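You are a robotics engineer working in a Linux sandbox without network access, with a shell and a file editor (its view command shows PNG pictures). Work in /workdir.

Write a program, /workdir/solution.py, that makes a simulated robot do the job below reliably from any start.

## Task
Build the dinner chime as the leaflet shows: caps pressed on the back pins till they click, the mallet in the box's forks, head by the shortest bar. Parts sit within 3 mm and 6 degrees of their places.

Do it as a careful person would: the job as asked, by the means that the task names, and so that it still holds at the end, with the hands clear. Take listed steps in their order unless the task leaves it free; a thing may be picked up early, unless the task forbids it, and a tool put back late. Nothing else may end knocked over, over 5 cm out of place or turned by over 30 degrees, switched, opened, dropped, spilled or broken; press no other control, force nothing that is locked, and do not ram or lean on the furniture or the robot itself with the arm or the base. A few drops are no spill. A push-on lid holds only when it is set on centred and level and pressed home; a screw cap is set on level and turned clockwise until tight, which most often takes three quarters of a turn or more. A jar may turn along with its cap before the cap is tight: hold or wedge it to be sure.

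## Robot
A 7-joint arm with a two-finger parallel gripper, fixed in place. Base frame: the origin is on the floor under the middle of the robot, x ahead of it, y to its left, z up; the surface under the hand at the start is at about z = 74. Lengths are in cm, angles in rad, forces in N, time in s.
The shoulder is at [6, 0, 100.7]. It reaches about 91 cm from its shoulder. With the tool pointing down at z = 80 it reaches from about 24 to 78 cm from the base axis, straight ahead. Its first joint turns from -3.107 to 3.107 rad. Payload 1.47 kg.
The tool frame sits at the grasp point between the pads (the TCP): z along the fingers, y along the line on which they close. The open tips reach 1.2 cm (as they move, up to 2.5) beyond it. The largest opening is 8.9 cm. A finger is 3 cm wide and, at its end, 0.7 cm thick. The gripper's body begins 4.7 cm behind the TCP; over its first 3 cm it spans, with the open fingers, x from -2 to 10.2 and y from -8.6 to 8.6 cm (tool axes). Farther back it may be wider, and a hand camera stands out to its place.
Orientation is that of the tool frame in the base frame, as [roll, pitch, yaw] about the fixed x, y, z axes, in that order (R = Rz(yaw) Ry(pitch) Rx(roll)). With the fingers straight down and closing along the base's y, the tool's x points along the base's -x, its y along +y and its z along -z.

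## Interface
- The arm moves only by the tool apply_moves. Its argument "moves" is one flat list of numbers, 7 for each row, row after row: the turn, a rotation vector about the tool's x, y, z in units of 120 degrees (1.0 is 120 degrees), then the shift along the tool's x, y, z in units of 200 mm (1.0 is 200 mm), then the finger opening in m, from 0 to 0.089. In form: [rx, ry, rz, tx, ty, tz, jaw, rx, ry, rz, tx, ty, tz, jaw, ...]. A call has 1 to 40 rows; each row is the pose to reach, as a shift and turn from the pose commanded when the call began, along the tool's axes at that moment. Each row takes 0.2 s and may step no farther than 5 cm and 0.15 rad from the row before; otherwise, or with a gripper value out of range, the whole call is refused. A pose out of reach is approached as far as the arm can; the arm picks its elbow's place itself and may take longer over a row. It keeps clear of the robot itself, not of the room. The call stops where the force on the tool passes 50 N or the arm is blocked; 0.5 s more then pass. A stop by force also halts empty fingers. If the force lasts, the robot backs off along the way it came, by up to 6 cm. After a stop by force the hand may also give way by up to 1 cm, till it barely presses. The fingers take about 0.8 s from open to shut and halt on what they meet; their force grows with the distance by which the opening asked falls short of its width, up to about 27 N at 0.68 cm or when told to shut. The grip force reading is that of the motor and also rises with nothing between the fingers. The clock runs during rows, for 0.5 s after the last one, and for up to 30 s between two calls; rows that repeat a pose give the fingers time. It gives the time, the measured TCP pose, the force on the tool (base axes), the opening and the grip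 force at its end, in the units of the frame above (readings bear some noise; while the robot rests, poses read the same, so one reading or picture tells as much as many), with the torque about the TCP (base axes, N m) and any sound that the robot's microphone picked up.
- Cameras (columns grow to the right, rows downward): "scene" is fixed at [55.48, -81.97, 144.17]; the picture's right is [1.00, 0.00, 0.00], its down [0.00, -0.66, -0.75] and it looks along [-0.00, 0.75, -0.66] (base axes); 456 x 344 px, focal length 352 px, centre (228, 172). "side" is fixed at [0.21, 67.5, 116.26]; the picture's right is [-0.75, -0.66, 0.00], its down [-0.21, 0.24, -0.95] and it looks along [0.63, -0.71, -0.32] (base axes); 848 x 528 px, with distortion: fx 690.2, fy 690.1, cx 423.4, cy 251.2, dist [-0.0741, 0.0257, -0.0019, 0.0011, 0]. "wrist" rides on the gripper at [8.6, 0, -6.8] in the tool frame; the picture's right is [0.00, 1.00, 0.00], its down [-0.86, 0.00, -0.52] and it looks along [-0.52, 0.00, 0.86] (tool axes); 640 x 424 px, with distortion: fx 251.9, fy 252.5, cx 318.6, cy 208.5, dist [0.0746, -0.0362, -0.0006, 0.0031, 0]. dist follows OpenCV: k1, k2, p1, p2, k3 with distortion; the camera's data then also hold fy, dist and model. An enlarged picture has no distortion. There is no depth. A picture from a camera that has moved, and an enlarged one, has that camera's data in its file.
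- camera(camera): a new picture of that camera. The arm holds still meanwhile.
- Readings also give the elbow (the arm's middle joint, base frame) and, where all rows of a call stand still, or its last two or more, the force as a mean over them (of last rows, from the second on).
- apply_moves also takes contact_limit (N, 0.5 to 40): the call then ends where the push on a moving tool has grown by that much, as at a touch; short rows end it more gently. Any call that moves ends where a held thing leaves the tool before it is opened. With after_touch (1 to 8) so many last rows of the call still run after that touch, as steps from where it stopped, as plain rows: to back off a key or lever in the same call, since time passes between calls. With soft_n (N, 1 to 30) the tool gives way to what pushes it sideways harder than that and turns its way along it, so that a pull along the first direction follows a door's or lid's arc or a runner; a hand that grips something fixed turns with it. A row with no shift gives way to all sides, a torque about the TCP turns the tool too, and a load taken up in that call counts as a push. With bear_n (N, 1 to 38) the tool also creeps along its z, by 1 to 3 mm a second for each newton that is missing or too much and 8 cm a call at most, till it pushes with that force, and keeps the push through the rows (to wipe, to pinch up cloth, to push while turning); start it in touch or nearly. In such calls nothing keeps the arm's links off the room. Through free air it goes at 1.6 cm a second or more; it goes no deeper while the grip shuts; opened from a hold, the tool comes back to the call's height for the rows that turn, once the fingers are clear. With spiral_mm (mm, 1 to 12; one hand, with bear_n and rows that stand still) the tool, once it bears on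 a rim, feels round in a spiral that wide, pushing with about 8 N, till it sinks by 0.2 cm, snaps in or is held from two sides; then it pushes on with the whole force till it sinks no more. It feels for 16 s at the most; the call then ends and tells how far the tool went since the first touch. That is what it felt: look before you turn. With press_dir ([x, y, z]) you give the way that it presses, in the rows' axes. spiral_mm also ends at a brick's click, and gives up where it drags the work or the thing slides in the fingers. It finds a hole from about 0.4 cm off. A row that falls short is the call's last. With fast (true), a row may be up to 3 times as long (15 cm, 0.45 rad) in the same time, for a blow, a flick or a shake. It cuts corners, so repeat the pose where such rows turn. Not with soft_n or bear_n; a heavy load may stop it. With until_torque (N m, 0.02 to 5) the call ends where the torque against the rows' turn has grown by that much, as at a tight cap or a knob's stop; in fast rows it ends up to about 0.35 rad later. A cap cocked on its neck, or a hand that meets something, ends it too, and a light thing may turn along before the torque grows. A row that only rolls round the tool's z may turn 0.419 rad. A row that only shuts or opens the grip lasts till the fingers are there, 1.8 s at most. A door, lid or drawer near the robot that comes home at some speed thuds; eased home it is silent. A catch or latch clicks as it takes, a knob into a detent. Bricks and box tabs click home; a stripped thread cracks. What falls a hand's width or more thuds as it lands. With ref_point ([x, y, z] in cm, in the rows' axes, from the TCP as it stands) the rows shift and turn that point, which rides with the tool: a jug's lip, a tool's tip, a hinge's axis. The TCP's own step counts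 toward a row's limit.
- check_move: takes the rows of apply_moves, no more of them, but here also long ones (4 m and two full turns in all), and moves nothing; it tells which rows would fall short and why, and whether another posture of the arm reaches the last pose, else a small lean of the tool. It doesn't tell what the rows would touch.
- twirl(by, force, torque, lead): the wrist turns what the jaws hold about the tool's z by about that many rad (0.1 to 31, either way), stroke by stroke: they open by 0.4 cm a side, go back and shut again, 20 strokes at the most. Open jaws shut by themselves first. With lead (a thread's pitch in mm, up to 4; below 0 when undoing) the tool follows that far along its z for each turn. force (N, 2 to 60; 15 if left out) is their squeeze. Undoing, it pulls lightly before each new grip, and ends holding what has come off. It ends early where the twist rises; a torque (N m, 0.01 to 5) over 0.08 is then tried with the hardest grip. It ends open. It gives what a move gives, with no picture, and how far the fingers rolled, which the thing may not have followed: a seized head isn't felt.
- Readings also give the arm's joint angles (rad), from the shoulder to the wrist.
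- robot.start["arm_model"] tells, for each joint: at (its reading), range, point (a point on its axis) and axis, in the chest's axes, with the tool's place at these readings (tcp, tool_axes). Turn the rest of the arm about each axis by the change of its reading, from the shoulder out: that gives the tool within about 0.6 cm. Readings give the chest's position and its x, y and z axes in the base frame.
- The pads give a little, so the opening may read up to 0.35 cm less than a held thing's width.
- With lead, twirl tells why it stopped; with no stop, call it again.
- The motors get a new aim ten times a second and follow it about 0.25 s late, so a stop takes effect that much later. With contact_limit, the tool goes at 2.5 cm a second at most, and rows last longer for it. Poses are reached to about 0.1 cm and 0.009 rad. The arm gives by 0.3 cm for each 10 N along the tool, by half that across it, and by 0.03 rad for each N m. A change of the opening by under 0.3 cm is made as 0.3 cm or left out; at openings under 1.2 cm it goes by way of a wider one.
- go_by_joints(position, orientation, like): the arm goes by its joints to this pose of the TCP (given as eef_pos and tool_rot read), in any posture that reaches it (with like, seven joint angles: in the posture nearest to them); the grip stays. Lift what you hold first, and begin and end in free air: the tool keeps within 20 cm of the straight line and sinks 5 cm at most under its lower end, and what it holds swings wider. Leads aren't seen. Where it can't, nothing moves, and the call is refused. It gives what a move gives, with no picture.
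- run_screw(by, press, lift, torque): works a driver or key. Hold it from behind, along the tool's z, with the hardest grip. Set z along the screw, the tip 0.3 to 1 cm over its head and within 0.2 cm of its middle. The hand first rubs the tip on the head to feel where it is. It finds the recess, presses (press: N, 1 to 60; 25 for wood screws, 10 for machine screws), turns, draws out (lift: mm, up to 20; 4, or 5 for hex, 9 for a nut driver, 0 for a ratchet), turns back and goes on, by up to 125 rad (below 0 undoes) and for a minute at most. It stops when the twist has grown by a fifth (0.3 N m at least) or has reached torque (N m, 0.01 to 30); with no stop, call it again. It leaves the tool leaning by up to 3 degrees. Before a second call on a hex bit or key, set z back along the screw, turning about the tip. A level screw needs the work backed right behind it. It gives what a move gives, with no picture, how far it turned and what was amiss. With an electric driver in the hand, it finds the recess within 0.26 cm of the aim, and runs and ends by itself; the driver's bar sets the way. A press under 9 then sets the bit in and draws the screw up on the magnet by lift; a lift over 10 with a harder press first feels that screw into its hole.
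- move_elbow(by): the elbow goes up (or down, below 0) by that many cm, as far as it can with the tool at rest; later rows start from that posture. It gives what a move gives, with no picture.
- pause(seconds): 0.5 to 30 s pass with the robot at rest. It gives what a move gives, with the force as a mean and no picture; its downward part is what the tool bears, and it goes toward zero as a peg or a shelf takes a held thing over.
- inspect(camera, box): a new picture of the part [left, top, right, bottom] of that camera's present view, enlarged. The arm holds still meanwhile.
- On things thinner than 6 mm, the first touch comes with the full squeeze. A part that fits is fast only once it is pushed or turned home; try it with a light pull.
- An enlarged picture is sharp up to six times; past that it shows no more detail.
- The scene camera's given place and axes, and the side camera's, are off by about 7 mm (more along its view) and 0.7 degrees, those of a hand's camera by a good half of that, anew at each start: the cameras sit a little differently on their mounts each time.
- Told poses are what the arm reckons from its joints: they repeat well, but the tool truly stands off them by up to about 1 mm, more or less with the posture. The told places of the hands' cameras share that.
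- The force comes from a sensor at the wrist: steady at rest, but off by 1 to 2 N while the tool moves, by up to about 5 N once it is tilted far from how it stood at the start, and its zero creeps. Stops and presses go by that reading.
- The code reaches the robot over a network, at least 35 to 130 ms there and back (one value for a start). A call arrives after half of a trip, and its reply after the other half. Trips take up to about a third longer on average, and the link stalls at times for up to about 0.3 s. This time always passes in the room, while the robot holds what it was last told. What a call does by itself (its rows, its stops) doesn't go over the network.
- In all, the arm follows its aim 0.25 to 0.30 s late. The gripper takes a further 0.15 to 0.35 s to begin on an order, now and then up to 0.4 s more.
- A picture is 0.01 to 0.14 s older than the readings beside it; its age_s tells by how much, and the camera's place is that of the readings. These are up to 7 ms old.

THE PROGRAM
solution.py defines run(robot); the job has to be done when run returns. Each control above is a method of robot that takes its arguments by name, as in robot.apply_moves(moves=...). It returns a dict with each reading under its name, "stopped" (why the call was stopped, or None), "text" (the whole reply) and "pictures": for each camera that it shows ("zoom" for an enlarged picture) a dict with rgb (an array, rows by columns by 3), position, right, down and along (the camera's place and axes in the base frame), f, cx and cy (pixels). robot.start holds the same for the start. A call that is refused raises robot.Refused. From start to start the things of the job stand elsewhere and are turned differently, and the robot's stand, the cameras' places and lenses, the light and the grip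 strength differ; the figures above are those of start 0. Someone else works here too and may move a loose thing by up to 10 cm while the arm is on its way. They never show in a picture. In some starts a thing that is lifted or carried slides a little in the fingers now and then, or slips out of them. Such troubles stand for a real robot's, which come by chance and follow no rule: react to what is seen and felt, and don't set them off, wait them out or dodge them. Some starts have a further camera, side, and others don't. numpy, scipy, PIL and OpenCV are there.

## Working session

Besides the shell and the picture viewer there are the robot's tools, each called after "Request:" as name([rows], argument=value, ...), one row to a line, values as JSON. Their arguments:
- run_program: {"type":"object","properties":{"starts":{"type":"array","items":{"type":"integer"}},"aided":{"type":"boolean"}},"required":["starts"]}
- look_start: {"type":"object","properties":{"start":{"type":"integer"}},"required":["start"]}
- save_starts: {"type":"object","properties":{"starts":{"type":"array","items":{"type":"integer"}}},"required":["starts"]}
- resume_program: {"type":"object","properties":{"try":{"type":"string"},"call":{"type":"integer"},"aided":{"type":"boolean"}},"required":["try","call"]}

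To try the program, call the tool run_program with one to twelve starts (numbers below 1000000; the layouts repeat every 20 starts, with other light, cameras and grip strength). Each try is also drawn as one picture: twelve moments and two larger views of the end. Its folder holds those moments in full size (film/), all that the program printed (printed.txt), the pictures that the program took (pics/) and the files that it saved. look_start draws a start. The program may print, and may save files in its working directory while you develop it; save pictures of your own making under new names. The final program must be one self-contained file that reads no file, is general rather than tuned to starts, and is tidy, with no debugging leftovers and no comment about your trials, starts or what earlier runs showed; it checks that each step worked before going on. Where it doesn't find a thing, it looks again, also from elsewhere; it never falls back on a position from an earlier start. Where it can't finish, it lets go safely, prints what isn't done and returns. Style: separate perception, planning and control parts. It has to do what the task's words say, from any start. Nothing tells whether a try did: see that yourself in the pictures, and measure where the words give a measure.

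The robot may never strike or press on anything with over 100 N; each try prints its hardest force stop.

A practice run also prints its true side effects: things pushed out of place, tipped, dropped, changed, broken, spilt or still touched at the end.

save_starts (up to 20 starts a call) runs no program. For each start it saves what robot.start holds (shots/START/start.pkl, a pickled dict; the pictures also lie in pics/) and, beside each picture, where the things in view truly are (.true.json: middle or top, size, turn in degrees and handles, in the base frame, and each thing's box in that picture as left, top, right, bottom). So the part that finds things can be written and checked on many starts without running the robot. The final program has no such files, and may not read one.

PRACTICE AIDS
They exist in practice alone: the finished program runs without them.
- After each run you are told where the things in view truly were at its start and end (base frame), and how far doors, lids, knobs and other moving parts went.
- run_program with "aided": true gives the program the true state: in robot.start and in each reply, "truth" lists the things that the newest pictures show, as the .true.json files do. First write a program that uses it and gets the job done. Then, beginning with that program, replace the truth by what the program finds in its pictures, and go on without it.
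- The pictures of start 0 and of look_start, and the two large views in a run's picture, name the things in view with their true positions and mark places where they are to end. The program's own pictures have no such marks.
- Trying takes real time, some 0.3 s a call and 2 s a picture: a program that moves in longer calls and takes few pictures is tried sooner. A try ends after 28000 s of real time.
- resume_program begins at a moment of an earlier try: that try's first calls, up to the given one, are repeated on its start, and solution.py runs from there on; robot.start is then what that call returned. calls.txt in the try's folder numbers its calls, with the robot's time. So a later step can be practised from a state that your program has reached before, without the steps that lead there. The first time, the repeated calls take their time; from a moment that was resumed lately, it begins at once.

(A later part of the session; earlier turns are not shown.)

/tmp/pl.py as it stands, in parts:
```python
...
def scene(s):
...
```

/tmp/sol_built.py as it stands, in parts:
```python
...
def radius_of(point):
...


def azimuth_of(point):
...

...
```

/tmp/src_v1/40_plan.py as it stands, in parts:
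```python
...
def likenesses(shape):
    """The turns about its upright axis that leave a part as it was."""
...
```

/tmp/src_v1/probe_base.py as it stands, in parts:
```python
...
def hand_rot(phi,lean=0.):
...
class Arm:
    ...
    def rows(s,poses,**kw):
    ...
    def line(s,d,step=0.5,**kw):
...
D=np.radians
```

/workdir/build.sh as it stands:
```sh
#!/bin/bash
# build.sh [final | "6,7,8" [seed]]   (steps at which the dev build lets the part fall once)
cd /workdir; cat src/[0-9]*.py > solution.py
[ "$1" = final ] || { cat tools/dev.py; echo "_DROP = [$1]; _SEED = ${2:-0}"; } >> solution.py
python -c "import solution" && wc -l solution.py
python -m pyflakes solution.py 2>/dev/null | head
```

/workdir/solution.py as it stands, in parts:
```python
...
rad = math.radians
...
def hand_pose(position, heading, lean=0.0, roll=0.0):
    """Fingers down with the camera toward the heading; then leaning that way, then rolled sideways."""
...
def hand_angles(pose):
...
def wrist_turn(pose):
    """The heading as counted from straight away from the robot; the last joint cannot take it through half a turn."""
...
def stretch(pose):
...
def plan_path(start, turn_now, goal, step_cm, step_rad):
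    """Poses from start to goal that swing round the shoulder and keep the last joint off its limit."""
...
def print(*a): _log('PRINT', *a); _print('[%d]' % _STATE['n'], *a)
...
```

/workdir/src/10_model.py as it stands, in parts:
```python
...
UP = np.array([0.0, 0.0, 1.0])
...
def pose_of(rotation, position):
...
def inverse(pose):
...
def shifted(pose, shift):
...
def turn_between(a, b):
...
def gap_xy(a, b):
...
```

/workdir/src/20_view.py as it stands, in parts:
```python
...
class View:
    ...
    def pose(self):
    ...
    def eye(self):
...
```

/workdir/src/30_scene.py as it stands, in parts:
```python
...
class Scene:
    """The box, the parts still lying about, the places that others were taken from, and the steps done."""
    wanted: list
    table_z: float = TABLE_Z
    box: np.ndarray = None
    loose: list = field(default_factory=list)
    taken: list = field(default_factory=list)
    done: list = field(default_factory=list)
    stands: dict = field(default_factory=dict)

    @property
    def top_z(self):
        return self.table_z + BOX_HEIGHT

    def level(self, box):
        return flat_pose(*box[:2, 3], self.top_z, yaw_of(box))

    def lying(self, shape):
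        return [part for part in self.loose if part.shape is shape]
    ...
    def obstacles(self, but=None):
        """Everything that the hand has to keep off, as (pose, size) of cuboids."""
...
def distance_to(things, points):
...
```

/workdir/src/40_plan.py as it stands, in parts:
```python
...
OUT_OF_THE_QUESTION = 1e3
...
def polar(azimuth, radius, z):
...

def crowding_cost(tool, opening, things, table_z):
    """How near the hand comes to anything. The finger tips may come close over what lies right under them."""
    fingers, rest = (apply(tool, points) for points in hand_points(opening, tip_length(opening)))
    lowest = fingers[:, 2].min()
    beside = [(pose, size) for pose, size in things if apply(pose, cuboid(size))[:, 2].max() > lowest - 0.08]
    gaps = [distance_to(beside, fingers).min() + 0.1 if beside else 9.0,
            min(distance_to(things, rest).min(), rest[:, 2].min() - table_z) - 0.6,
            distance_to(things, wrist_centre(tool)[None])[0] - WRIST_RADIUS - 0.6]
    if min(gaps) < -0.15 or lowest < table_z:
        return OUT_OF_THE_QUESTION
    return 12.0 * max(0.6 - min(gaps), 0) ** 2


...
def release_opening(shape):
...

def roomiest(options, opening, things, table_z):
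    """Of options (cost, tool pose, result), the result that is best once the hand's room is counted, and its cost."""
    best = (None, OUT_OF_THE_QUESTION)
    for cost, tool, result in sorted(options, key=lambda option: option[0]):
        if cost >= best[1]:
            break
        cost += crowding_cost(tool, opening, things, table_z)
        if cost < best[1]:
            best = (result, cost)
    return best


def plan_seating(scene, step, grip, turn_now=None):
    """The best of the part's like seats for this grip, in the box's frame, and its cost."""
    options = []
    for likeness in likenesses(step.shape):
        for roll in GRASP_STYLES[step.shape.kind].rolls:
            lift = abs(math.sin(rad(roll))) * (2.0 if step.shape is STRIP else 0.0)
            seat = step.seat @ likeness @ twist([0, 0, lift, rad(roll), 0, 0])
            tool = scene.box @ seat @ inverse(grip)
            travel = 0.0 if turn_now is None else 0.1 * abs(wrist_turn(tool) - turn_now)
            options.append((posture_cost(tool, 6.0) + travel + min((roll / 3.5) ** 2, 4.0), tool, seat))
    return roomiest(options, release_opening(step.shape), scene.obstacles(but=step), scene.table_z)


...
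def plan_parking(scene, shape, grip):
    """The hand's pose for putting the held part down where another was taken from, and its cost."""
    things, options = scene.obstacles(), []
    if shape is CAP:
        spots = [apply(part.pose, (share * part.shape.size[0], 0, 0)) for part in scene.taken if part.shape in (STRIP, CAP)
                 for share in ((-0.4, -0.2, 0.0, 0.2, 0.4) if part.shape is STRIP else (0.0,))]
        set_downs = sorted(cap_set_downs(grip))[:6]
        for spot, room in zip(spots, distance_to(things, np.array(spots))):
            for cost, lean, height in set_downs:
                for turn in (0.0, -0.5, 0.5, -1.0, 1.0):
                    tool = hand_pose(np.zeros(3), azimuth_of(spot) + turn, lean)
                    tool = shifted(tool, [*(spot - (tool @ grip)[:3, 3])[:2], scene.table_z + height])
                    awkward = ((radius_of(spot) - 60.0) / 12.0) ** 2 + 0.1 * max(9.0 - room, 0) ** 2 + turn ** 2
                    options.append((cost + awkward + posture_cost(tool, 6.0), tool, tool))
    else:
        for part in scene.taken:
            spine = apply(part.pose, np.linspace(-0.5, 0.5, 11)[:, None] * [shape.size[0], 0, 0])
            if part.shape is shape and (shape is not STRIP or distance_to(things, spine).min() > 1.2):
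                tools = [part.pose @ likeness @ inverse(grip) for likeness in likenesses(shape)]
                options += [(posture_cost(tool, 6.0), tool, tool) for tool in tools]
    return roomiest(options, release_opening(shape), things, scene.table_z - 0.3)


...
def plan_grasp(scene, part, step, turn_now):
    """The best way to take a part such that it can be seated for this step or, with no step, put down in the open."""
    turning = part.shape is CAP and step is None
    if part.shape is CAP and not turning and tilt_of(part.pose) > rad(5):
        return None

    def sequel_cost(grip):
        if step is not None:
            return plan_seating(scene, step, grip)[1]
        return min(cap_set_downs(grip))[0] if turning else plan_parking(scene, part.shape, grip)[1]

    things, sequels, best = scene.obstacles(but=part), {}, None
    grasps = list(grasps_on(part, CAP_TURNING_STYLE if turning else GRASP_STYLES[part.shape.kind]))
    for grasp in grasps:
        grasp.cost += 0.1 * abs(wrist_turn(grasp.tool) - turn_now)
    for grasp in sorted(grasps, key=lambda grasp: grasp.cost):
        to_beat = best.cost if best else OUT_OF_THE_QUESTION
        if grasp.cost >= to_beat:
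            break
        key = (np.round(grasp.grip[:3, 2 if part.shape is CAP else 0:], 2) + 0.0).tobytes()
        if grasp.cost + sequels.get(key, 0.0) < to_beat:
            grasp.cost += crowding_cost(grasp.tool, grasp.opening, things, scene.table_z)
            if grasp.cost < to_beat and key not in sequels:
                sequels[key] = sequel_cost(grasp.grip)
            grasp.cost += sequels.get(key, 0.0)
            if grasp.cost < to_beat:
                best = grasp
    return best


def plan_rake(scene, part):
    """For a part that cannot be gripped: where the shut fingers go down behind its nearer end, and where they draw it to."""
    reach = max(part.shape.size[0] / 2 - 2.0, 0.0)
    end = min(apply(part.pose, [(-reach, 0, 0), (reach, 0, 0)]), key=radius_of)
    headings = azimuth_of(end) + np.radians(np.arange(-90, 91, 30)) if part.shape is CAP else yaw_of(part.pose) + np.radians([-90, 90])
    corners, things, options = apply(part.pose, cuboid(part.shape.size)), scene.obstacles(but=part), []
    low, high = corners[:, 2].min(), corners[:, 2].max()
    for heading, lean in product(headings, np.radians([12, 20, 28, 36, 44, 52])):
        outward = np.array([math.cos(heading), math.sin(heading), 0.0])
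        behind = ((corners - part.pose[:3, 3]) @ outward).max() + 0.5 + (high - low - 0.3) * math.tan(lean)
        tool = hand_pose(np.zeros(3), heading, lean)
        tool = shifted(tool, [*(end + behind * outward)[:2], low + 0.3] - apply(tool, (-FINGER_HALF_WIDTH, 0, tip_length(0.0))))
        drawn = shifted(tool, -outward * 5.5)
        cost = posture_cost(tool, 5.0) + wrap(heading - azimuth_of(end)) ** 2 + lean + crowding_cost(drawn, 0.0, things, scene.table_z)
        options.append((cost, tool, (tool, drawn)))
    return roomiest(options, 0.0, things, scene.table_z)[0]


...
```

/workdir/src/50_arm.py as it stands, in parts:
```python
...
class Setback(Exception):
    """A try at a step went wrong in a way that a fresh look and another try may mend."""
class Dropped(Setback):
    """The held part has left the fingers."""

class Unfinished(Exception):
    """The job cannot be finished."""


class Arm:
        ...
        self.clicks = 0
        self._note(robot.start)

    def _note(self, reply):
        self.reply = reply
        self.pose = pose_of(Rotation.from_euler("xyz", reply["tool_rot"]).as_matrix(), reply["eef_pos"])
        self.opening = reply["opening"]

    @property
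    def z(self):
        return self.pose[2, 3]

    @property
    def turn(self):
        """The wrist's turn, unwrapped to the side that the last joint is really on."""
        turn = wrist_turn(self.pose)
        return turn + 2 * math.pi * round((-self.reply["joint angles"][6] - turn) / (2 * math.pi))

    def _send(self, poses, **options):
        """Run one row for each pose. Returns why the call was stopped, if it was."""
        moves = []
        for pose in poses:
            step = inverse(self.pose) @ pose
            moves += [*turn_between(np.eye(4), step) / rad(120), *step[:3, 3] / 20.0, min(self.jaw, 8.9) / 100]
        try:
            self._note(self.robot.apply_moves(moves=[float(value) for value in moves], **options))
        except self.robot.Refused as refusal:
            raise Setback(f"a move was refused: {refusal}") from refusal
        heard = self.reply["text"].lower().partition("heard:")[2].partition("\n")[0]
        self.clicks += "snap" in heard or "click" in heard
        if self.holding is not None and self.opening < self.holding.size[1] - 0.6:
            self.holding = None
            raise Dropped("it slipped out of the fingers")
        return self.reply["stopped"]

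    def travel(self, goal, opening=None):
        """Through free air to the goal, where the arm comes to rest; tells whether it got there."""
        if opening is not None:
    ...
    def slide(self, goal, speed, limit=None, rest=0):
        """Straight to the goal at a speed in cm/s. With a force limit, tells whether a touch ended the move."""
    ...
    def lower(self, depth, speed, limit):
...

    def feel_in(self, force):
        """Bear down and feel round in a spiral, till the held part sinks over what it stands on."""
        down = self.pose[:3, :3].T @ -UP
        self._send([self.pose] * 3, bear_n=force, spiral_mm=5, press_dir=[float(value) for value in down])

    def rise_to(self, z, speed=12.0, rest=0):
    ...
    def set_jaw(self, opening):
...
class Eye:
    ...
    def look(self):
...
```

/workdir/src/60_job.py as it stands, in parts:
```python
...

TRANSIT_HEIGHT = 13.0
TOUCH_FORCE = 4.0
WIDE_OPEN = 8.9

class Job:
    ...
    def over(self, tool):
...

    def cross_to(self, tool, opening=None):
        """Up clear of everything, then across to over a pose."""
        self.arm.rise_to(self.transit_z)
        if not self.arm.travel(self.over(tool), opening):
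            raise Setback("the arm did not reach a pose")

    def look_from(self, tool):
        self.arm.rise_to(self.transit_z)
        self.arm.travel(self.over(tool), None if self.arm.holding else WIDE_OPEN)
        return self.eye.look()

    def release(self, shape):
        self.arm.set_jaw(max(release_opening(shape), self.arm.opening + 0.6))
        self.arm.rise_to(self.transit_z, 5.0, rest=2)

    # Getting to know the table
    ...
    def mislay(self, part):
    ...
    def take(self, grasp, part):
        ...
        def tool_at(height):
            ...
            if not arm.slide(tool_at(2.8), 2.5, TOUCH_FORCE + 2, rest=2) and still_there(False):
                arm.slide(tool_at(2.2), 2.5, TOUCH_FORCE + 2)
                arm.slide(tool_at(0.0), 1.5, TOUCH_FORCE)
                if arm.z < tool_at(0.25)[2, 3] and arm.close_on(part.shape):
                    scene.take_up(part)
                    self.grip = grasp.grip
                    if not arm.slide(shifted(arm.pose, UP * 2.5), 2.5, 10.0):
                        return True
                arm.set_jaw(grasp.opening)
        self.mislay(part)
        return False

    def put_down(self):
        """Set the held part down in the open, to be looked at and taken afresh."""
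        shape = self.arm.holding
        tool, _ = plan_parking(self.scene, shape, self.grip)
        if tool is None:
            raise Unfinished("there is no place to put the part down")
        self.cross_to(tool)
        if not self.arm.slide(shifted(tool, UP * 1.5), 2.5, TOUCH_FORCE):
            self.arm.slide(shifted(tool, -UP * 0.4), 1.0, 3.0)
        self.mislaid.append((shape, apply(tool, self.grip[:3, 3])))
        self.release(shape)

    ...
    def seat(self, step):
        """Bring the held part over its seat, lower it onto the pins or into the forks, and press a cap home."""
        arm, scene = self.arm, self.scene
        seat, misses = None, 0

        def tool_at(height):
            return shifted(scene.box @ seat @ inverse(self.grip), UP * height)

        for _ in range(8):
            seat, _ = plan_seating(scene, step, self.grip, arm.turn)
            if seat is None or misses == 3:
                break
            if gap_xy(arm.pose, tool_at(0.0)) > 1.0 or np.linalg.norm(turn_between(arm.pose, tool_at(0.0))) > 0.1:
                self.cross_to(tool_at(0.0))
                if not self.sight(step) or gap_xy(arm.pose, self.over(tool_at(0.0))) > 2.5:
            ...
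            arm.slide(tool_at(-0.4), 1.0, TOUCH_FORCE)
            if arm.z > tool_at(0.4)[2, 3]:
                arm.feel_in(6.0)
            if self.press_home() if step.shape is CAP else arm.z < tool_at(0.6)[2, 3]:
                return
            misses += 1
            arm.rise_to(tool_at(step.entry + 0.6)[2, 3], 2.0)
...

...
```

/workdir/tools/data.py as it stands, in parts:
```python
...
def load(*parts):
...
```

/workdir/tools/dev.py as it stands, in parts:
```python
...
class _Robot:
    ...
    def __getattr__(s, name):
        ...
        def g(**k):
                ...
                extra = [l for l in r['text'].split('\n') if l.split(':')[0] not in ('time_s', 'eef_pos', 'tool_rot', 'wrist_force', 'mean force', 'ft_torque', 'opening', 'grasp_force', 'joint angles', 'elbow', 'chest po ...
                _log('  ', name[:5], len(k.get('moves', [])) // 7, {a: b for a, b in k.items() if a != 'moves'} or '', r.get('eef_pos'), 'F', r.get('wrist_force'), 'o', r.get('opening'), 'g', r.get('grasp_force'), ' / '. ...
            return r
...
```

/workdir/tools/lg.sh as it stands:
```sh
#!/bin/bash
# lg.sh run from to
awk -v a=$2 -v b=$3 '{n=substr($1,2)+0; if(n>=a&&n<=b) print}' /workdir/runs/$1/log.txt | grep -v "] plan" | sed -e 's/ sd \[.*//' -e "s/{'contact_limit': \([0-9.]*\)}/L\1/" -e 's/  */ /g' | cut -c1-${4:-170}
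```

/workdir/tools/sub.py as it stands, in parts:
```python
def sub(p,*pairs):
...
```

```bash
cd /workdir && cat src/probe_base.py; cat > /tmp/a.py <<'E'
import sys,pickle; sys.path.insert(0,'/workdir')
from solution import *
V=pickle.load(open('runs/013_start46/views.pkl','rb'))
for v in V[-4:]:
    T=v['tool']; print(v['n'],T[:3,3],np.degrees(hand_angles(T)),np.degrees(wrist_turn(T)),stretch(T))
T=V[-1]['tool'].copy(); T[:3,3]=[66.49,-11.81,87.01]
print(stretch(T))
goal=hand_pose([66.58,-22.15,87],rad(-90))
for p in plan_path(T,wrist_turn(T),goal,4.5,0.135): print(p[:3,3],np.degrees(hand_angles(p)),'%.0f %.1f'%(np.degrees(wrist_turn(p)),stretch(p)))
E
python /tmp/a.py
```

```text
import numpy as np, pickle, time, math
from scipy.spatial.transform import Rotation as Ro
SH=np.array([6.,0,100.7])
def wrap(a): return (a+np.pi)%(2*np.pi)-np.pi
def hand_rot(phi,lean=0.):
    c,s,ct,st=np.cos(phi),np.sin(phi),np.cos(lean),np.sin(lean)
    return np.array([[ct*c,s,st*c],[ct*s,-c,st*s],[st,0,-ct]])
class Arm:
    def __init__(s,robot):
        s.robot=robot; s.jaw=0.089; s.log=[]; s.take(robot.start)
    def take(s,r):
        s.r=r; s.p=np.array(r['eef_pos']); s.R=Ro.from_euler('xyz',r['tool_rot']).as_matrix(); return r
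    def state(s):
        y=s.R[:,1]; phi=math.atan2(y[0],-y[1]); h=np.array([np.cos(phi),np.sin(phi),0])
        return phi, math.atan2(s.R[:,2]@h,-s.R[2,2])
    def rows(s,poses,**kw):
        m=[]
        for p,R in poses:
            m+=list(Ro.from_matrix(s.R.T@R).as_rotvec()/np.radians(120))+list(s.R.T@(p-s.p)/20)+[s.jaw]
        return s.take(s.robot.apply_moves(moves=[float(x) for x in m],**kw))
    def go(s,p,phi,lean=0.,step=4.):
        p=np.array(p,float); phi0,l0=s.state()
        def cyl(q): d=q-SH; return np.array([math.atan2(d[1],d[0]),math.hypot(d[0],d[1]),q[2]])
        a,b=cyl(s.p),cyl(p)
        rel0=wrap(phi0-a[0]); j7=s.r['joint angles'][6]
        rel0+=2*np.pi*round((-j7-rel0)/(2*np.pi))
        rel1=wrap(phi-b[0])
        n=int(max((np.linalg.norm(p-s.p)*1.15)/step,(abs(rel1-rel0+b[0]-a[0])+abs(lean-l0))/0.13))+1
        P=[]
        for k in range(1,n+1):
            t=k/n; c=a+(b-a)*t
            P.append((np.array([SH[0]+c[1]*np.cos(c[0]),c[1]*np.sin(c[0]),c[2]]),hand_rot(c[0]+rel0+(rel1-rel0)*t,l0+(lean-l0)*t)))
        for i in range(0,n,18): r=s.rows(P[i:i+18])
        print('go',p.round(2),round(np.degrees(phi)),round(np.degrees(lean)),'err',(s.p-p).round(2),np.degrees(Ro.from_matrix(s.R.T@P[-1][1]).as_rotvec()).round(2),r['joint angles'],r['stopped'],r['time_s'])
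        return r
    def line(s,d,step=0.5,**kw):
        d=np.array(d,float); n=min(40,int(np.linalg.norm(d)/step)+1)
        return s.rows([(s.p+d*k/n,s.R) for k in range(1,n+1)],**kw)
    def grip(s,w):
        s.jaw=w/100; return s.rows([(s.p,s.R)])
    def pic(s,box=None,cam='wrist',tag=''):
        r=s.robot.inspect(camera=cam,box=[int(v) for v in box]) if box is not None else s.robot.camera(camera=cam)
        p=dict(r['pictures']['zoom' if box is not None else cam]); p['tcp']=s.p.copy(); p['R']=s.R.copy(); p['opening']=s.r['opening']; p['tag']=tag; p['box']=box; p['truth']=r.get('truth')
        s.log.append(p); return p
    def zoom_at(s,q,zoom=4,tag=''):
        Rc=s.R@s.camR; pc=s.p+s.R@s.camp
        v=Rc.T@(np.array(q)-pc); u=318.6+251.9*v[0]/v[2]; w=208.5+252.5*v[1]/v[2]
        hw,hh=320/zoom,212/zoom
        u=np.clip(u,hw,640-hw); w=np.clip(w,hh,424-hh)
        return s.pic([u-hw,w-hh,u+hw,w+hh],tag=tag)
    def setcam(s):
        c=s.robot.start['pictures']['wrist']; s.camR=s.R.T@np.array([c['right'],c['down'],c['along']]).T; s.camp=s.R.T@(c['position']-s.p)
    def save(s): pickle.dump(s.log,open('log.pkl','wb'))
D=np.radians
[0] 322 [ 66.5  -11.91  87.06] [-5.27 15.04  0.2 ] 5.866813277868254 48.656934680136395
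[0] 323 [ 66.5  -11.91  87.05] [-5.27 15.03  0.2 ] 5.860979476049492 48.65859760499067
[0] 325 [ 66.5  -11.79  84.79] [-5.78 15.01  0.2 ] 5.246579787167986 48.307863057420285
[0] 326 [ 66.5  -11.79  84.79] [-5.78 15.01  0.19] 5.24775467995364 48.30779029593592
[0] 48.62814830759788
[0] [ 66.57 -12.71  87.01] [-13.24  13.68   0.18] -1 49.4
[0] [ 66.63 -13.61  87.01] [-20.7   12.35   0.16] -8 50.3
[0] [ 66.68 -14.51  87.01] [-28.17  11.02   0.14] -15 51.2
[0] [ 66.72 -15.42  87.01] [-35.63   9.69   0.12] -21 52.1
[0] [ 66.75 -16.33  87.01] [-43.09   8.36   0.11] -28 53.1
[0] [ 66.76 -17.25  87.  ] [-50.55   7.03   0.09] -35 54.1
[0] [ 66.75 -18.17  87.  ] [-58.02   5.7    0.07] -41 55.0
[0] [ 66.74 -19.1   87.  ] [-65.48   4.37   0.06] -48 55.8
[0] [ 66.7  -20.02  87.  ] [-72.94   3.04   0.04] -55 56.6
[0] [ 66.66 -20.95  87.  ] [-80.41   1.71   0.02] -61 57.3
[0] [ 66.6  -21.88  87.  ] [-87.87   0.38   0.  ] -68 57.8
[0] [ 66.58 -22.15  87.  ] [-90.  -0.   0.] -70 58.0
```

```bash
cd /workdir && cp src/probe_base.py solution.py && cat >> solution.py <<'E'
def run(robot):
    a=Arm(robot); print(robot.start['joint angles'], robot.start['elbow'], a.p)
    print([ (j['range']) for j in robot.start['arm_model']['joints']] if 'arm_model' in robot.start and 'joints' in robot.start['arm_model'] else robot.start.get('arm_model'))
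    a.jaw=0.05
    r=a.line([-8,0,12],step=3); print(r['joint angles'], r['eef_pos'], r['stopped'])
    az=math.atan2(a.p[1],a.p[0]-6)
    R=hand_rot(az,D(20))
    try:
        r=robot.go_by_joints(position=[float(v) for v in a.p],orientation=[float(v) for v in Ro.from_matrix(R).as_euler('xyz')],like=[float(az),0.3,0,1.6,0,0.9,0]); print(r['text'])
    except robot.Refused as e: print('refused',e)
E
tools/lg.sh 013_start46 280 300 200
```

```text
[280 488s] apply 19 [64.68, -13.99, 86.93] F [-0.5, -0.7, 0.3] o 4.88 g 0.0 
[281 488s] update 281 c2(66.6 -23.9 q0.79) n 3
[282 488s] follow cap (65.39 -13.03 80.90|-0.0 0.0 0.0) <-0.11 -0.04 -0.01|-0.0 0.0 0.0> sup 0.77 seen 1.00 err 0.54
[283 490s] apply 5 L6.0 [64.45, -14.0, 85.89] F [-0.6, -0.6, 0.1] o 2.88 g 0.0 
[284 490s] update 284 c2(66.6 -23.9 q0.78) n 3
[284 490s] follow cap (65.39 -13.03 80.90|-0.0 0.0 1.4) <0.00 -0.00 -0.00|-0.0 0.0 1.4> sup 0.96 seen 1.00 err 0.39
[285 492s] apply 2 L6.0 [64.46, -14.1, 85.29] F [-0.4, -0.3, 0.4] o 2.88 g 0.1 
[286 494s] apply 8 L4.0 [64.64, -13.91, 83.15] F [-0.3, -0.5, 0.3] o 2.88 g 0.0 
[287 496s] apply 1 [64.62, -13.94, 83.13] F [-0.3, -0.4, 0.4] o 1.56 g 23.8 
[288 498s] apply 6 L10.0 [64.72, -13.96, 85.63] F [0.0, -0.3, 0.0] o 1.56 g 23.5 
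[288 498s] -- put_down
[289 498s] apply 1 [64.68, -13.92, 87.0] F [-0.5, -0.2, -0.1] o 1.56 g 24.6 
[290 503s] apply 18 [56.82, -27.15, 86.96] F [-0.1, -0.6, 0.3] o 1.56 g 23.9 
[291 505s] apply 9 [53.52, -31.02, 87.0] F [0.2, -0.8, 0.7] o 1.56 g 24.0 
[292 510s] apply 19 L4.0 [53.49, -30.98, 77.88] F [0.3, 0.0, 0.5] o 1.56 g 24.0 
[293 512s] apply 10 L3.0 [53.49, -30.99, 76.54] F [0.5, -0.5, 1.1] o 1.56 g 24.2 stopped in row 10: TOUCH
[294 514s] apply 1 [53.49, -30.98, 76.54] F [0.6, -0.3, 0.6] o 2.6 g 0.0 
[295 517s] apply 13 [53.49, -30.98, 86.96] F [0.4, -0.3, 0.5] o 2.6 g 0.0 
[295 517s] -- examine cap [ 55.55 -31.09 74.89]
[296 520s] apply 10 [45.96, -35.7, 88.6] F [-0.7, -0.5, 0.4] o 8.89 g 0.0 
[298 522s] apply 6 [44.92, -24.44, 87.43] F [0.0, -0.6, 0.1] o 8.89 g 0.1 
[300 525s] apply 6 [55.43, -20.46, 88.58] F [-0.7, -0.1, 0.3] o 8.89 g 0.1 
```

Request:
resume_program(try="013_start46", call=332)

```text
start 46: the program ran to its end; ended at 569 s after 2 calls; force stops 0; side effects: none; picture: runs/014_start46/film.png
truly, at the start (base frame, cm): sound box middle [61.7, -8.9, 77.5], turned -88.0 degrees; cushion strip middle [61.6, -25.2, 74.5], turned 0.0 degrees; cushion strip middle [51.3, -30.5, 74.5], turned -7.0 degrees; longest chime bar middle [54.6, 18.7, 75.7], turned -123.0 degrees; long chime bar middle [60.7, 28.0, 75.7], turned -123.0 degrees; short chime bar middle [51.5, 14.0, 75.7], turned -123.0 degrees; shortest chime bar middle [57.7, 23.3, 75.7], turned -123.0 degrees; mallet middle [67.7, -47.5, 76.5], turned -16.0 degrees; pin cap middle [56.1, -41.0, 74.8], turned -108.0 degrees; pin cap middle [57.6, -37.1, 74.8], turned -30.0 degrees; pin cap middle [71.5, -30.7, 74.8], turned -94.0 degrees; pin cap middle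 [81.0, -26.5, 74.8], turned -87.0 degrees; bar rest middle [56.1, 21.0, 74.7], turned -123.0 degrees
truly, at the end (base frame, cm): sound box middle [60.7, -9.0, 77.5], turned -90.0 degrees; cushion strip middle [57.8, -9.1, 78.9], turned 95.0 degrees; cushion strip middle [66.7, -9.1, 78.9], turned 84.0 degrees; longest chime bar middle [62.4, -0.7, 79.7], turned -90.0 degrees; long chime bar middle [62.3, -6.2, 79.7], turned -90.0 degrees; short chime bar middle [62.2, -11.8, 79.7], turned -90.0 degrees; shortest chime bar middle [62.1, -17.5, 79.7], turned -91.0 degrees; mallet middle [67.7, -47.5, 76.5], turned -16.0 degrees; pin cap middle [67.6, -0.7, 81.0], turned -69.0 degrees; pin cap middle [66.3, -23.8, 74.8], turned 69.0 degrees; pin cap middle [67.0, -6.3, 81.0], turned 178.0 degrees; pin cap middle [66.4, -11.9, 81.0], turned 76.0 degrees; leaflet middle [89.7, -1.0, 87.3], turned -90.0 degrees; bar rest middle [56.1, 21.0, 74.7], turned -123.0 degrees; mallet holder middle [67.4, -47.4, 75.6], turned -16.0 degrees
[0.147, 1.176, -1.148, 0.883, -1.997, -1.297, 2.574] [34.3, -0.69, 109.99] [ 66.48 -11.85  87.01]
{'at': [1.07076, -0.58556, -0.46914, 2.35009, -0.25953, 1.33308, -2.40838], 'range': [[-3.05433, 3.05433], [-2.02458, 2.05949], [-3.05433, 3.05433], [-0.05236, 3.15905], [-3.05433, 3.05433], [-1.65806, 3.10669], [-3.05433, 3.05433]], 'point': [[6.0, 0.0, 0.0], [6.0, 0.0, 0.0], [-1.76, -14.21, 24.42], [2.19, -11.92, 27.01], [29.56, 10.06, 26.24], [29.56, 10.06, 26.24], [35.21, 15.16, 16.54]], 'axis': [[0.0, 0.0, 1.0], [-0.8775, 0.4795, 0.0], [-0.265, -0.485, 0.8334], [-0.6021, 0.7583, 0.2498], [0.722, 0.6507, -0.2351], [-0.6694, 0.7429, 0.0005], [0.0, 0.0006, -1.0]], 'slides': [False, False, False, False, False, False, False], 'tcp': [35.21, 15.17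, 1.56], 'tool_axes': [[-1.0, -0.0002, 0.0], [-0.0002, 1.0, 0.0006], [0.0, 0.0006, -1.0]]}
[0.384, 0.841, -1.295, 1.286, -2.166, -1.361, 2.421] [58.5, -11.77, 98.99] None
time_s: 568.4
eef_pos: [58.55, -11.78, 98.99]
tool_rot: [-3.142, -0.347, -0.225]
wrist_force: [-0.2, -0.2, 0.8]
ft_torque: [0.01, 0.02, 0.03]
opening: 4.99
grasp_force: 0.1
joint angles: [-0.157, -0.016, -0.063, 2.112, -0.005, 0.7, 0.007]
elbow: [10.69, -1.08, 130.1]
chest position: [0.02, 0.0, 100.73]
chest axes: [[1.0, 0.0001, 0.0], [-0.0001, 1.0, 0.0], [0.0, 0.0, 1.0]]
```

```bash
cd /workdir && cp src/probe_base.py solution.py && cat >> solution.py <<'E'
def run(robot):
    a=Arm(robot); a.jaw=0.0; print(a.p)
    d=[float(v) for v in a.R.T@np.array([0,0,-1.])]
    for kw in (dict(bear_n=6,press_dir=d,soft_n=2),dict(bear_n=6,press_dir=d)):
        try:
            r=a.rows([(a.p,a.R)]*3,**kw); print(kw,r['text'].replace('\n',' | '))
        except robot.Refused as e: print('refused',kw,e)
E
echo ok
```

```text
ok
```

Request:
resume_program(try="013_start62", call=83)

```text
start 62: the program ran to its end; ended at 138 s after 2 calls; force stops 0; side effects: chime strip is still touched; picture: runs/015_start62/film.png
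truly, at the start (base frame, cm): sound box middle [52.3, -40.4, 77.5], turned -144.0 degrees; cushion strip middle [41.8, -71.9, 74.5], turned -135.0 degrees; cushion strip middle [33.3, -57.7, 74.5], turned -47.0 degrees; longest chime bar middle [71.2, -20.4, 75.7], turned -141.0 degrees; long chime bar middle [79.9, -13.3, 75.7], turned -141.0 degrees; short chime bar middle [66.9, -23.9, 75.7], turned -141.0 degrees; shortest chime bar middle [75.5, -16.8, 75.7], turned -141.0 degrees; mallet middle [27.6, -67.0, 76.5], turned -55.0 degrees; pin cap middle [24.1, -33.1, 74.8], turned -16.0 degrees; pin cap middle [28.7, -37.0, 74.8], turned -161.0 degrees; pin cap middle [34.5, -65.6, 74.8], turned 96.0 degrees; pin cap middle [42.1, -57.5, 74.8], turned 74.0 degrees; bar rest middle [73.4, -18.6, 74.7], turned -141.0 degrees
truly, at the end (base frame, cm): sound box middle [52.3, -40.4, 77.5], turned -144.0 degrees; cushion strip middle [50.5, -38.0, 79.6], turned -139.0 degrees; cushion strip middle [55.8, -45.1, 78.9], turned 30.0 degrees; longest chime bar middle [71.2, -20.4, 75.7], turned -141.0 degrees; long chime bar middle [79.9, -13.3, 75.7], turned -141.0 degrees; short chime bar middle [66.9, -23.9, 75.7], turned -141.0 degrees; shortest chime bar middle [75.5, -16.8, 75.7], turned -141.0 degrees; mallet middle [27.6, -67.0, 76.5], turned -55.0 degrees; pin cap middle [24.1, -33.1, 74.8], turned -16.0 degrees; pin cap middle [28.7, -37.0, 74.8], turned -161.0 degrees; pin cap middle [34.5, -65.6, 74.8], turned 96.0 degrees; pin cap middle [42.1, -57.5, 74.8], turned 74.0 degrees; bar rest middle [73.4, -18.6, 74.7], turned -141.0 degrees; leaflet middle [69.1, -66.2, 87.3], turned -126.0 degrees; mallet holder middle [27.5, -66.7, 75.6], turned -55.0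 degrees
[ 53.82 -35.19  83.61]
{'bear_n': 6, 'press_dir': [-0.4986147812860556, 0.0013805492690820154, 0.8668225850580813], 'soft_n': 2} time_s: 136.2 | eef_pos: [53.79, -35.18, 82.81] | tool_rot: [3.141, -0.524, -2.416] | wrist_force: [1.9, 1.7, -0.4] | mean force: [1.26, 0.63, -0.38] | ft_torque: [-0.04, 0.04, 0.03] | opening: 1.77 | grasp_force: 21.5 | joint angles: [0.209, 1.002, -0.99, 1.466, 0.307, 1.171, 1.717] | elbow: [32.61, 1.18, 114.01] | joints allow a turn about the tool's z of: [1.571, -5.236] | chest position: [-0.01, 0.01, 100.71] | chest axes: [[1.0, 0.0, 0.0], [0.0, 1.0, 0.0], [0.0, 0.0, 1.0]]
{'bear_n': 6, 'press_dir': [-0.4986147812860556, 0.0013805492690820154, 0.8668225850580813]} time_s: 137.5 | eef_pos: [53.8, -35.17, 82.17] | tool_rot: [3.141, -0.524, -2.416] | wrist_force: [0.8, 0.3, -0.6] | mean force: [1.01, 0.67, -0.04] | ft_torque: [-0.03, 0.06, 0.01] | opening: 1.77 | grasp_force: 21.7 | joint angles: [0.208, 1.012, -0.983, 1.468, 0.311, 1.161, 1.721] | elbow: [32.69, 1.1, 113.79] | joints allow a turn about the tool's z of: [1.571, -5.236] | chest position: [-0.01, 0.01, 100.71] | chest axes: [[1.0, 0.0, 0.0], [0.0, 1.0, 0.0], [0.0, 0.0, 1.0]]
```

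```bash
cd /workdir && cat tools/sub.py && cat > /tmp/e.py <<'E'
from sub import *
sub('src/50_arm.py',
('''    def _send(self, poses, **options):
''','''    @property
    def wrist_over(self):
        """Whether the wrist has passed its straight position, beyond which the planned paths do not hold."""
        joints = self.reply["joint angles"]
        return joints[5] < 0.05 or abs(joints[4]) > 1.9

    def _call(self, control, **arguments):
        try:
            self._note(control(**arguments))
        except self.robot.Refused as refusal:
            raise Setback(f"a move was refused: {refusal}") from refusal
        heard = self.reply["text"].lower().partition("heard:")[2].partition("\\n")[0]
        self.clicks += "snap" in heard or "click" in heard
        if self.holding is not None and self.opening < self.holding.size[1] - 0.6:
            self.holding = None
            raise Dropped("it slipped out of the fingers")
        return self.reply["stopped"]

    def _send(self, poses, **options):
'''),
('''        try:
            self._note(self.robot.apply_moves(moves=[float(value) for value in moves], **options))
        except self.robot.Refused as refusal:
            raise Setback(f"a move was refused: {refusal}") from refusal
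        heard = self.reply["text"].lower().partition("heard:")[2].partition("\\n")[0]
        self.clicks += "snap" in heard or "click" in heard
        if self.holding is not None and self.opening < self.holding.size[1] - 0.6:
            self.holding = None
            raise Dropped("it slipped out of the fingers")
        return self.reply["stopped"]
''','''        return self._call(self.robot.apply_moves, moves=np.array(moves).tolist(), **options)

    def straighten(self, z):
        """Rise to a height and go by the joints into the arm's usual posture: elbow up and wrist bent down."""
        azimuth = azimuth_of(self.pose[:3, 3])
        spot = polar(azimuth, min(radius_of(self.pose[:3, 3]), 50.0), z)
        self.slide(pose_of(self.pose[:3, :3], spot), 12.0)
        self._call(self.robot.go_by_joints, position=polar(azimuth, 50.0, z).tolist(), orientation=[math.pi, rad(-15), azimuth],
                   like=[azimuth, 0.0, 0.0, 2.1, 0.0, 0.8, 0.0])
'''),
('''    def feel_in(self, force):
        """Bear down and feel round in a spiral, till the held part sinks over what it stands on."""
        down = self.pose[:3, :3].T @ -UP
        self._send([self.pose] * 3, bear_n=force, spiral_mm=5, press_dir=[float(value) for value in down])
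''','''    def bear_down(self, force, rows=3, **options):
        """Push down with a steady force, and follow as far as the held part gives way meanwhile."""
        self._send([self.pose] * rows, bear_n=force, press_dir=(self.pose[:3, :3].T @ -UP).tolist(), **options)
'''))
sub('src/60_job.py',
('''    def cross_to(self, tool, opening=None):
        """Up clear of everything, then across to over a pose."""
        self.arm.rise_to(self.transit_z)
        if not self.arm.travel(self.over(tool), opening):
            raise Setback("the arm did not reach a pose")

    def look_from(self, tool):
        self.arm.rise_to(self.transit_z)
        self.arm.travel(self.over(tool), None if self.arm.holding else WIDE_OPEN)
        return self.eye.look()
''','''    def cross_to(self, tool, opening=None):
        """Up clear of everything, then across to over a pose."""
        arm = self.arm
        arm.rise_to(self.transit_z)
        if arm.wrist_over or not arm.travel(self.over(tool), opening):
            arm.straighten(self.scene.table_z + STRAIGHTENING_HEIGHT)
            if not arm.travel(self.over(tool), opening):
                self.scene.shunned.append(tool)
                raise OutOfReach("the arm did not reach a pose")

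    def look_from(self, tool):
        with suppress(OutOfReach):
            self.cross_to(tool, None if self.arm.holding else WIDE_OPEN)
        return self.eye.look()
'''),
('''TRANSIT_HEIGHT = 13.0
''','''TRANSIT_HEIGHT = 13.0
STRAIGHTENING_HEIGHT = 28.0
'''),
('''            if arm.z > tool_at(0.4)[2, 3]:
                arm.feel_in(6.0)
''','''            if arm.z > tool_at(0.4)[2, 3]:
                arm.bear_down(6.0, rows=math.ceil(8 * min(arm.z - tool_at(0.0)[2, 3], 3.0)))
            if arm.z > tool_at(0.4)[2, 3]:
                arm.bear_down(6.0, spiral_mm=5)
'''),
('''                arm.set_jaw(grasp.opening)
        self.mislay(part)
''','''                scene.shunned.append(grasp.tool)
                arm.set_jaw(grasp.opening)
        self.mislay(part)
'''))
sub('src/50_arm.py',
('''class Unfinished(Exception):''','''class OutOfReach(Setback):
    """The arm fell short of a pose."""


class Unfinished(Exception):'''))
sub('src/30_scene.py',
('''    stands: dict = field(default_factory=dict)
''','''    stands: dict = field(default_factory=dict)
    shunned: list = field(default_factory=list)     # hand poses that did not work out
'''))
sub('src/40_plan.py',
('''def crowding_cost(tool, opening, things, table_z):
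    """How near the hand comes to anything. The finger tips may come close over what lies right under them."""
''','''def crowding_cost(scene, tool, opening, things):
    """How near the hand comes to anything, or to a pose that failed. The tips may come close over what lies under them."""
'''),
('''            min(distance_to(things, rest).min(), rest[:, 2].min() - table_z) - 0.6,''','''            min(distance_to(things, rest).min(), rest[:, 2].min() - scene.table_z) - 0.6,'''),
('''    if min(gaps) < -0.15 or lowest < table_z:
        return OUT_OF_THE_QUESTION
    return 12.0 * max(0.6 - min(gaps), 0) ** 2
''','''    if min(gaps) < -0.15 or lowest < scene.table_z:
        return OUT_OF_THE_QUESTION
    failures = sum(gap_xy(tool, other) < 3.0 and np.linalg.norm(turn_between(tool, other)) < 0.3 for other in scene.shunned)
    return 12.0 * max(0.6 - min(gaps), 0) ** 2 + 4.0 * failures
'''),
('def roomiest(options, opening, things, table_z):','def roomiest(scene, options, opening, things):'),
('cost += crowding_cost(tool, opening, things, table_z)','cost += crowding_cost(scene, tool, opening, things)'),
('roomiest(options, release_opening(step.shape), scene.obstacles(but=step), scene.table_z)','roomiest(scene, options, release_opening(step.shape), scene.obstacles(but=step))'),
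('roomiest(options, release_opening(shape), things, scene.table_z - 0.3)','roomiest(scene, options, release_opening(shape), things)'),
('tools = [part.pose @ likeness @ inverse(grip) for likeness in likenesses(shape)]','tools = [shifted(part.pose @ likeness @ inverse(grip), UP * 0.3) for likeness in likenesses(shape)]'),
('crowding_cost(grasp.tool, grasp.opening, things, scene.table_z)','crowding_cost(scene, grasp.tool, grasp.opening, things)'),
('crowding_cost(drawn, 0.0, things, scene.table_z)','crowding_cost(scene, drawn, 0.0, things)'),
('roomiest(options, 0.0, things, scene.table_z)[0]','roomiest(scene, options, 0.0, things)[0]'))
sub('src/60_job.py',('self.arm.slide(shifted(tool, -UP * 0.4), 1.0, 3.0)','self.arm.slide(shifted(tool, -UP * 0.6), 1.0, 3.0)'))
sub('tools/dev.py',("'g', r.get('grasp_force'), ","'g', r.get('grasp_force'), 'J', ' '.join('%.1f' % v for v in r['joint angles'][2:]), 'e%.0f' % r['elbow'][2], "))
E
PYTHONPATH=tools python /tmp/e.py && ./build.sh "6,7,8,9" 1 && python /tmp/pl.py 2>&1 | tail -25
```

```text
def sub(p,*pairs):
    p='/workdir/'+p; s=open(p).read()
    for a,b in pairs:
        assert s.count(a)==1,(p,s.count(a),a)
        s=s.replace(a,b)
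    open(p,'w').write(s)
def between(p,a,b,new):
    p='/workdir/'+p; s=open(p).read(); i=s.index(a); j=len(s) if b is None else s.index(b,i+1)
    open(p,'w').write(s[:i]+new+s[j:])
1894 solution.py
2 1s strip:NONE (array([ 49. , -67.1,  77.2]), array([-45.,  36.,   0.]), 59.79522369292637)
4 2s strip c2.1 l-8 r-0 t-56 x-1.5 w3.0 s32.2 | cap c2.0 l48 r0 t6 x-1.0 w2.9 s62.2
12 1s strip c6.0 l38 r-3 t42 x2.0 w3.0 s63.7
13 1s cap c2.4 l48 r0 t7 x-1.0 w2.9 s62.8
14 2s strip c2.5 l-8 r0 t49 x-1.5 w3.0 s53.5
15 1s mallet c3.7 l29 r-12 t66 x1.0 w2.4 s63.3
```

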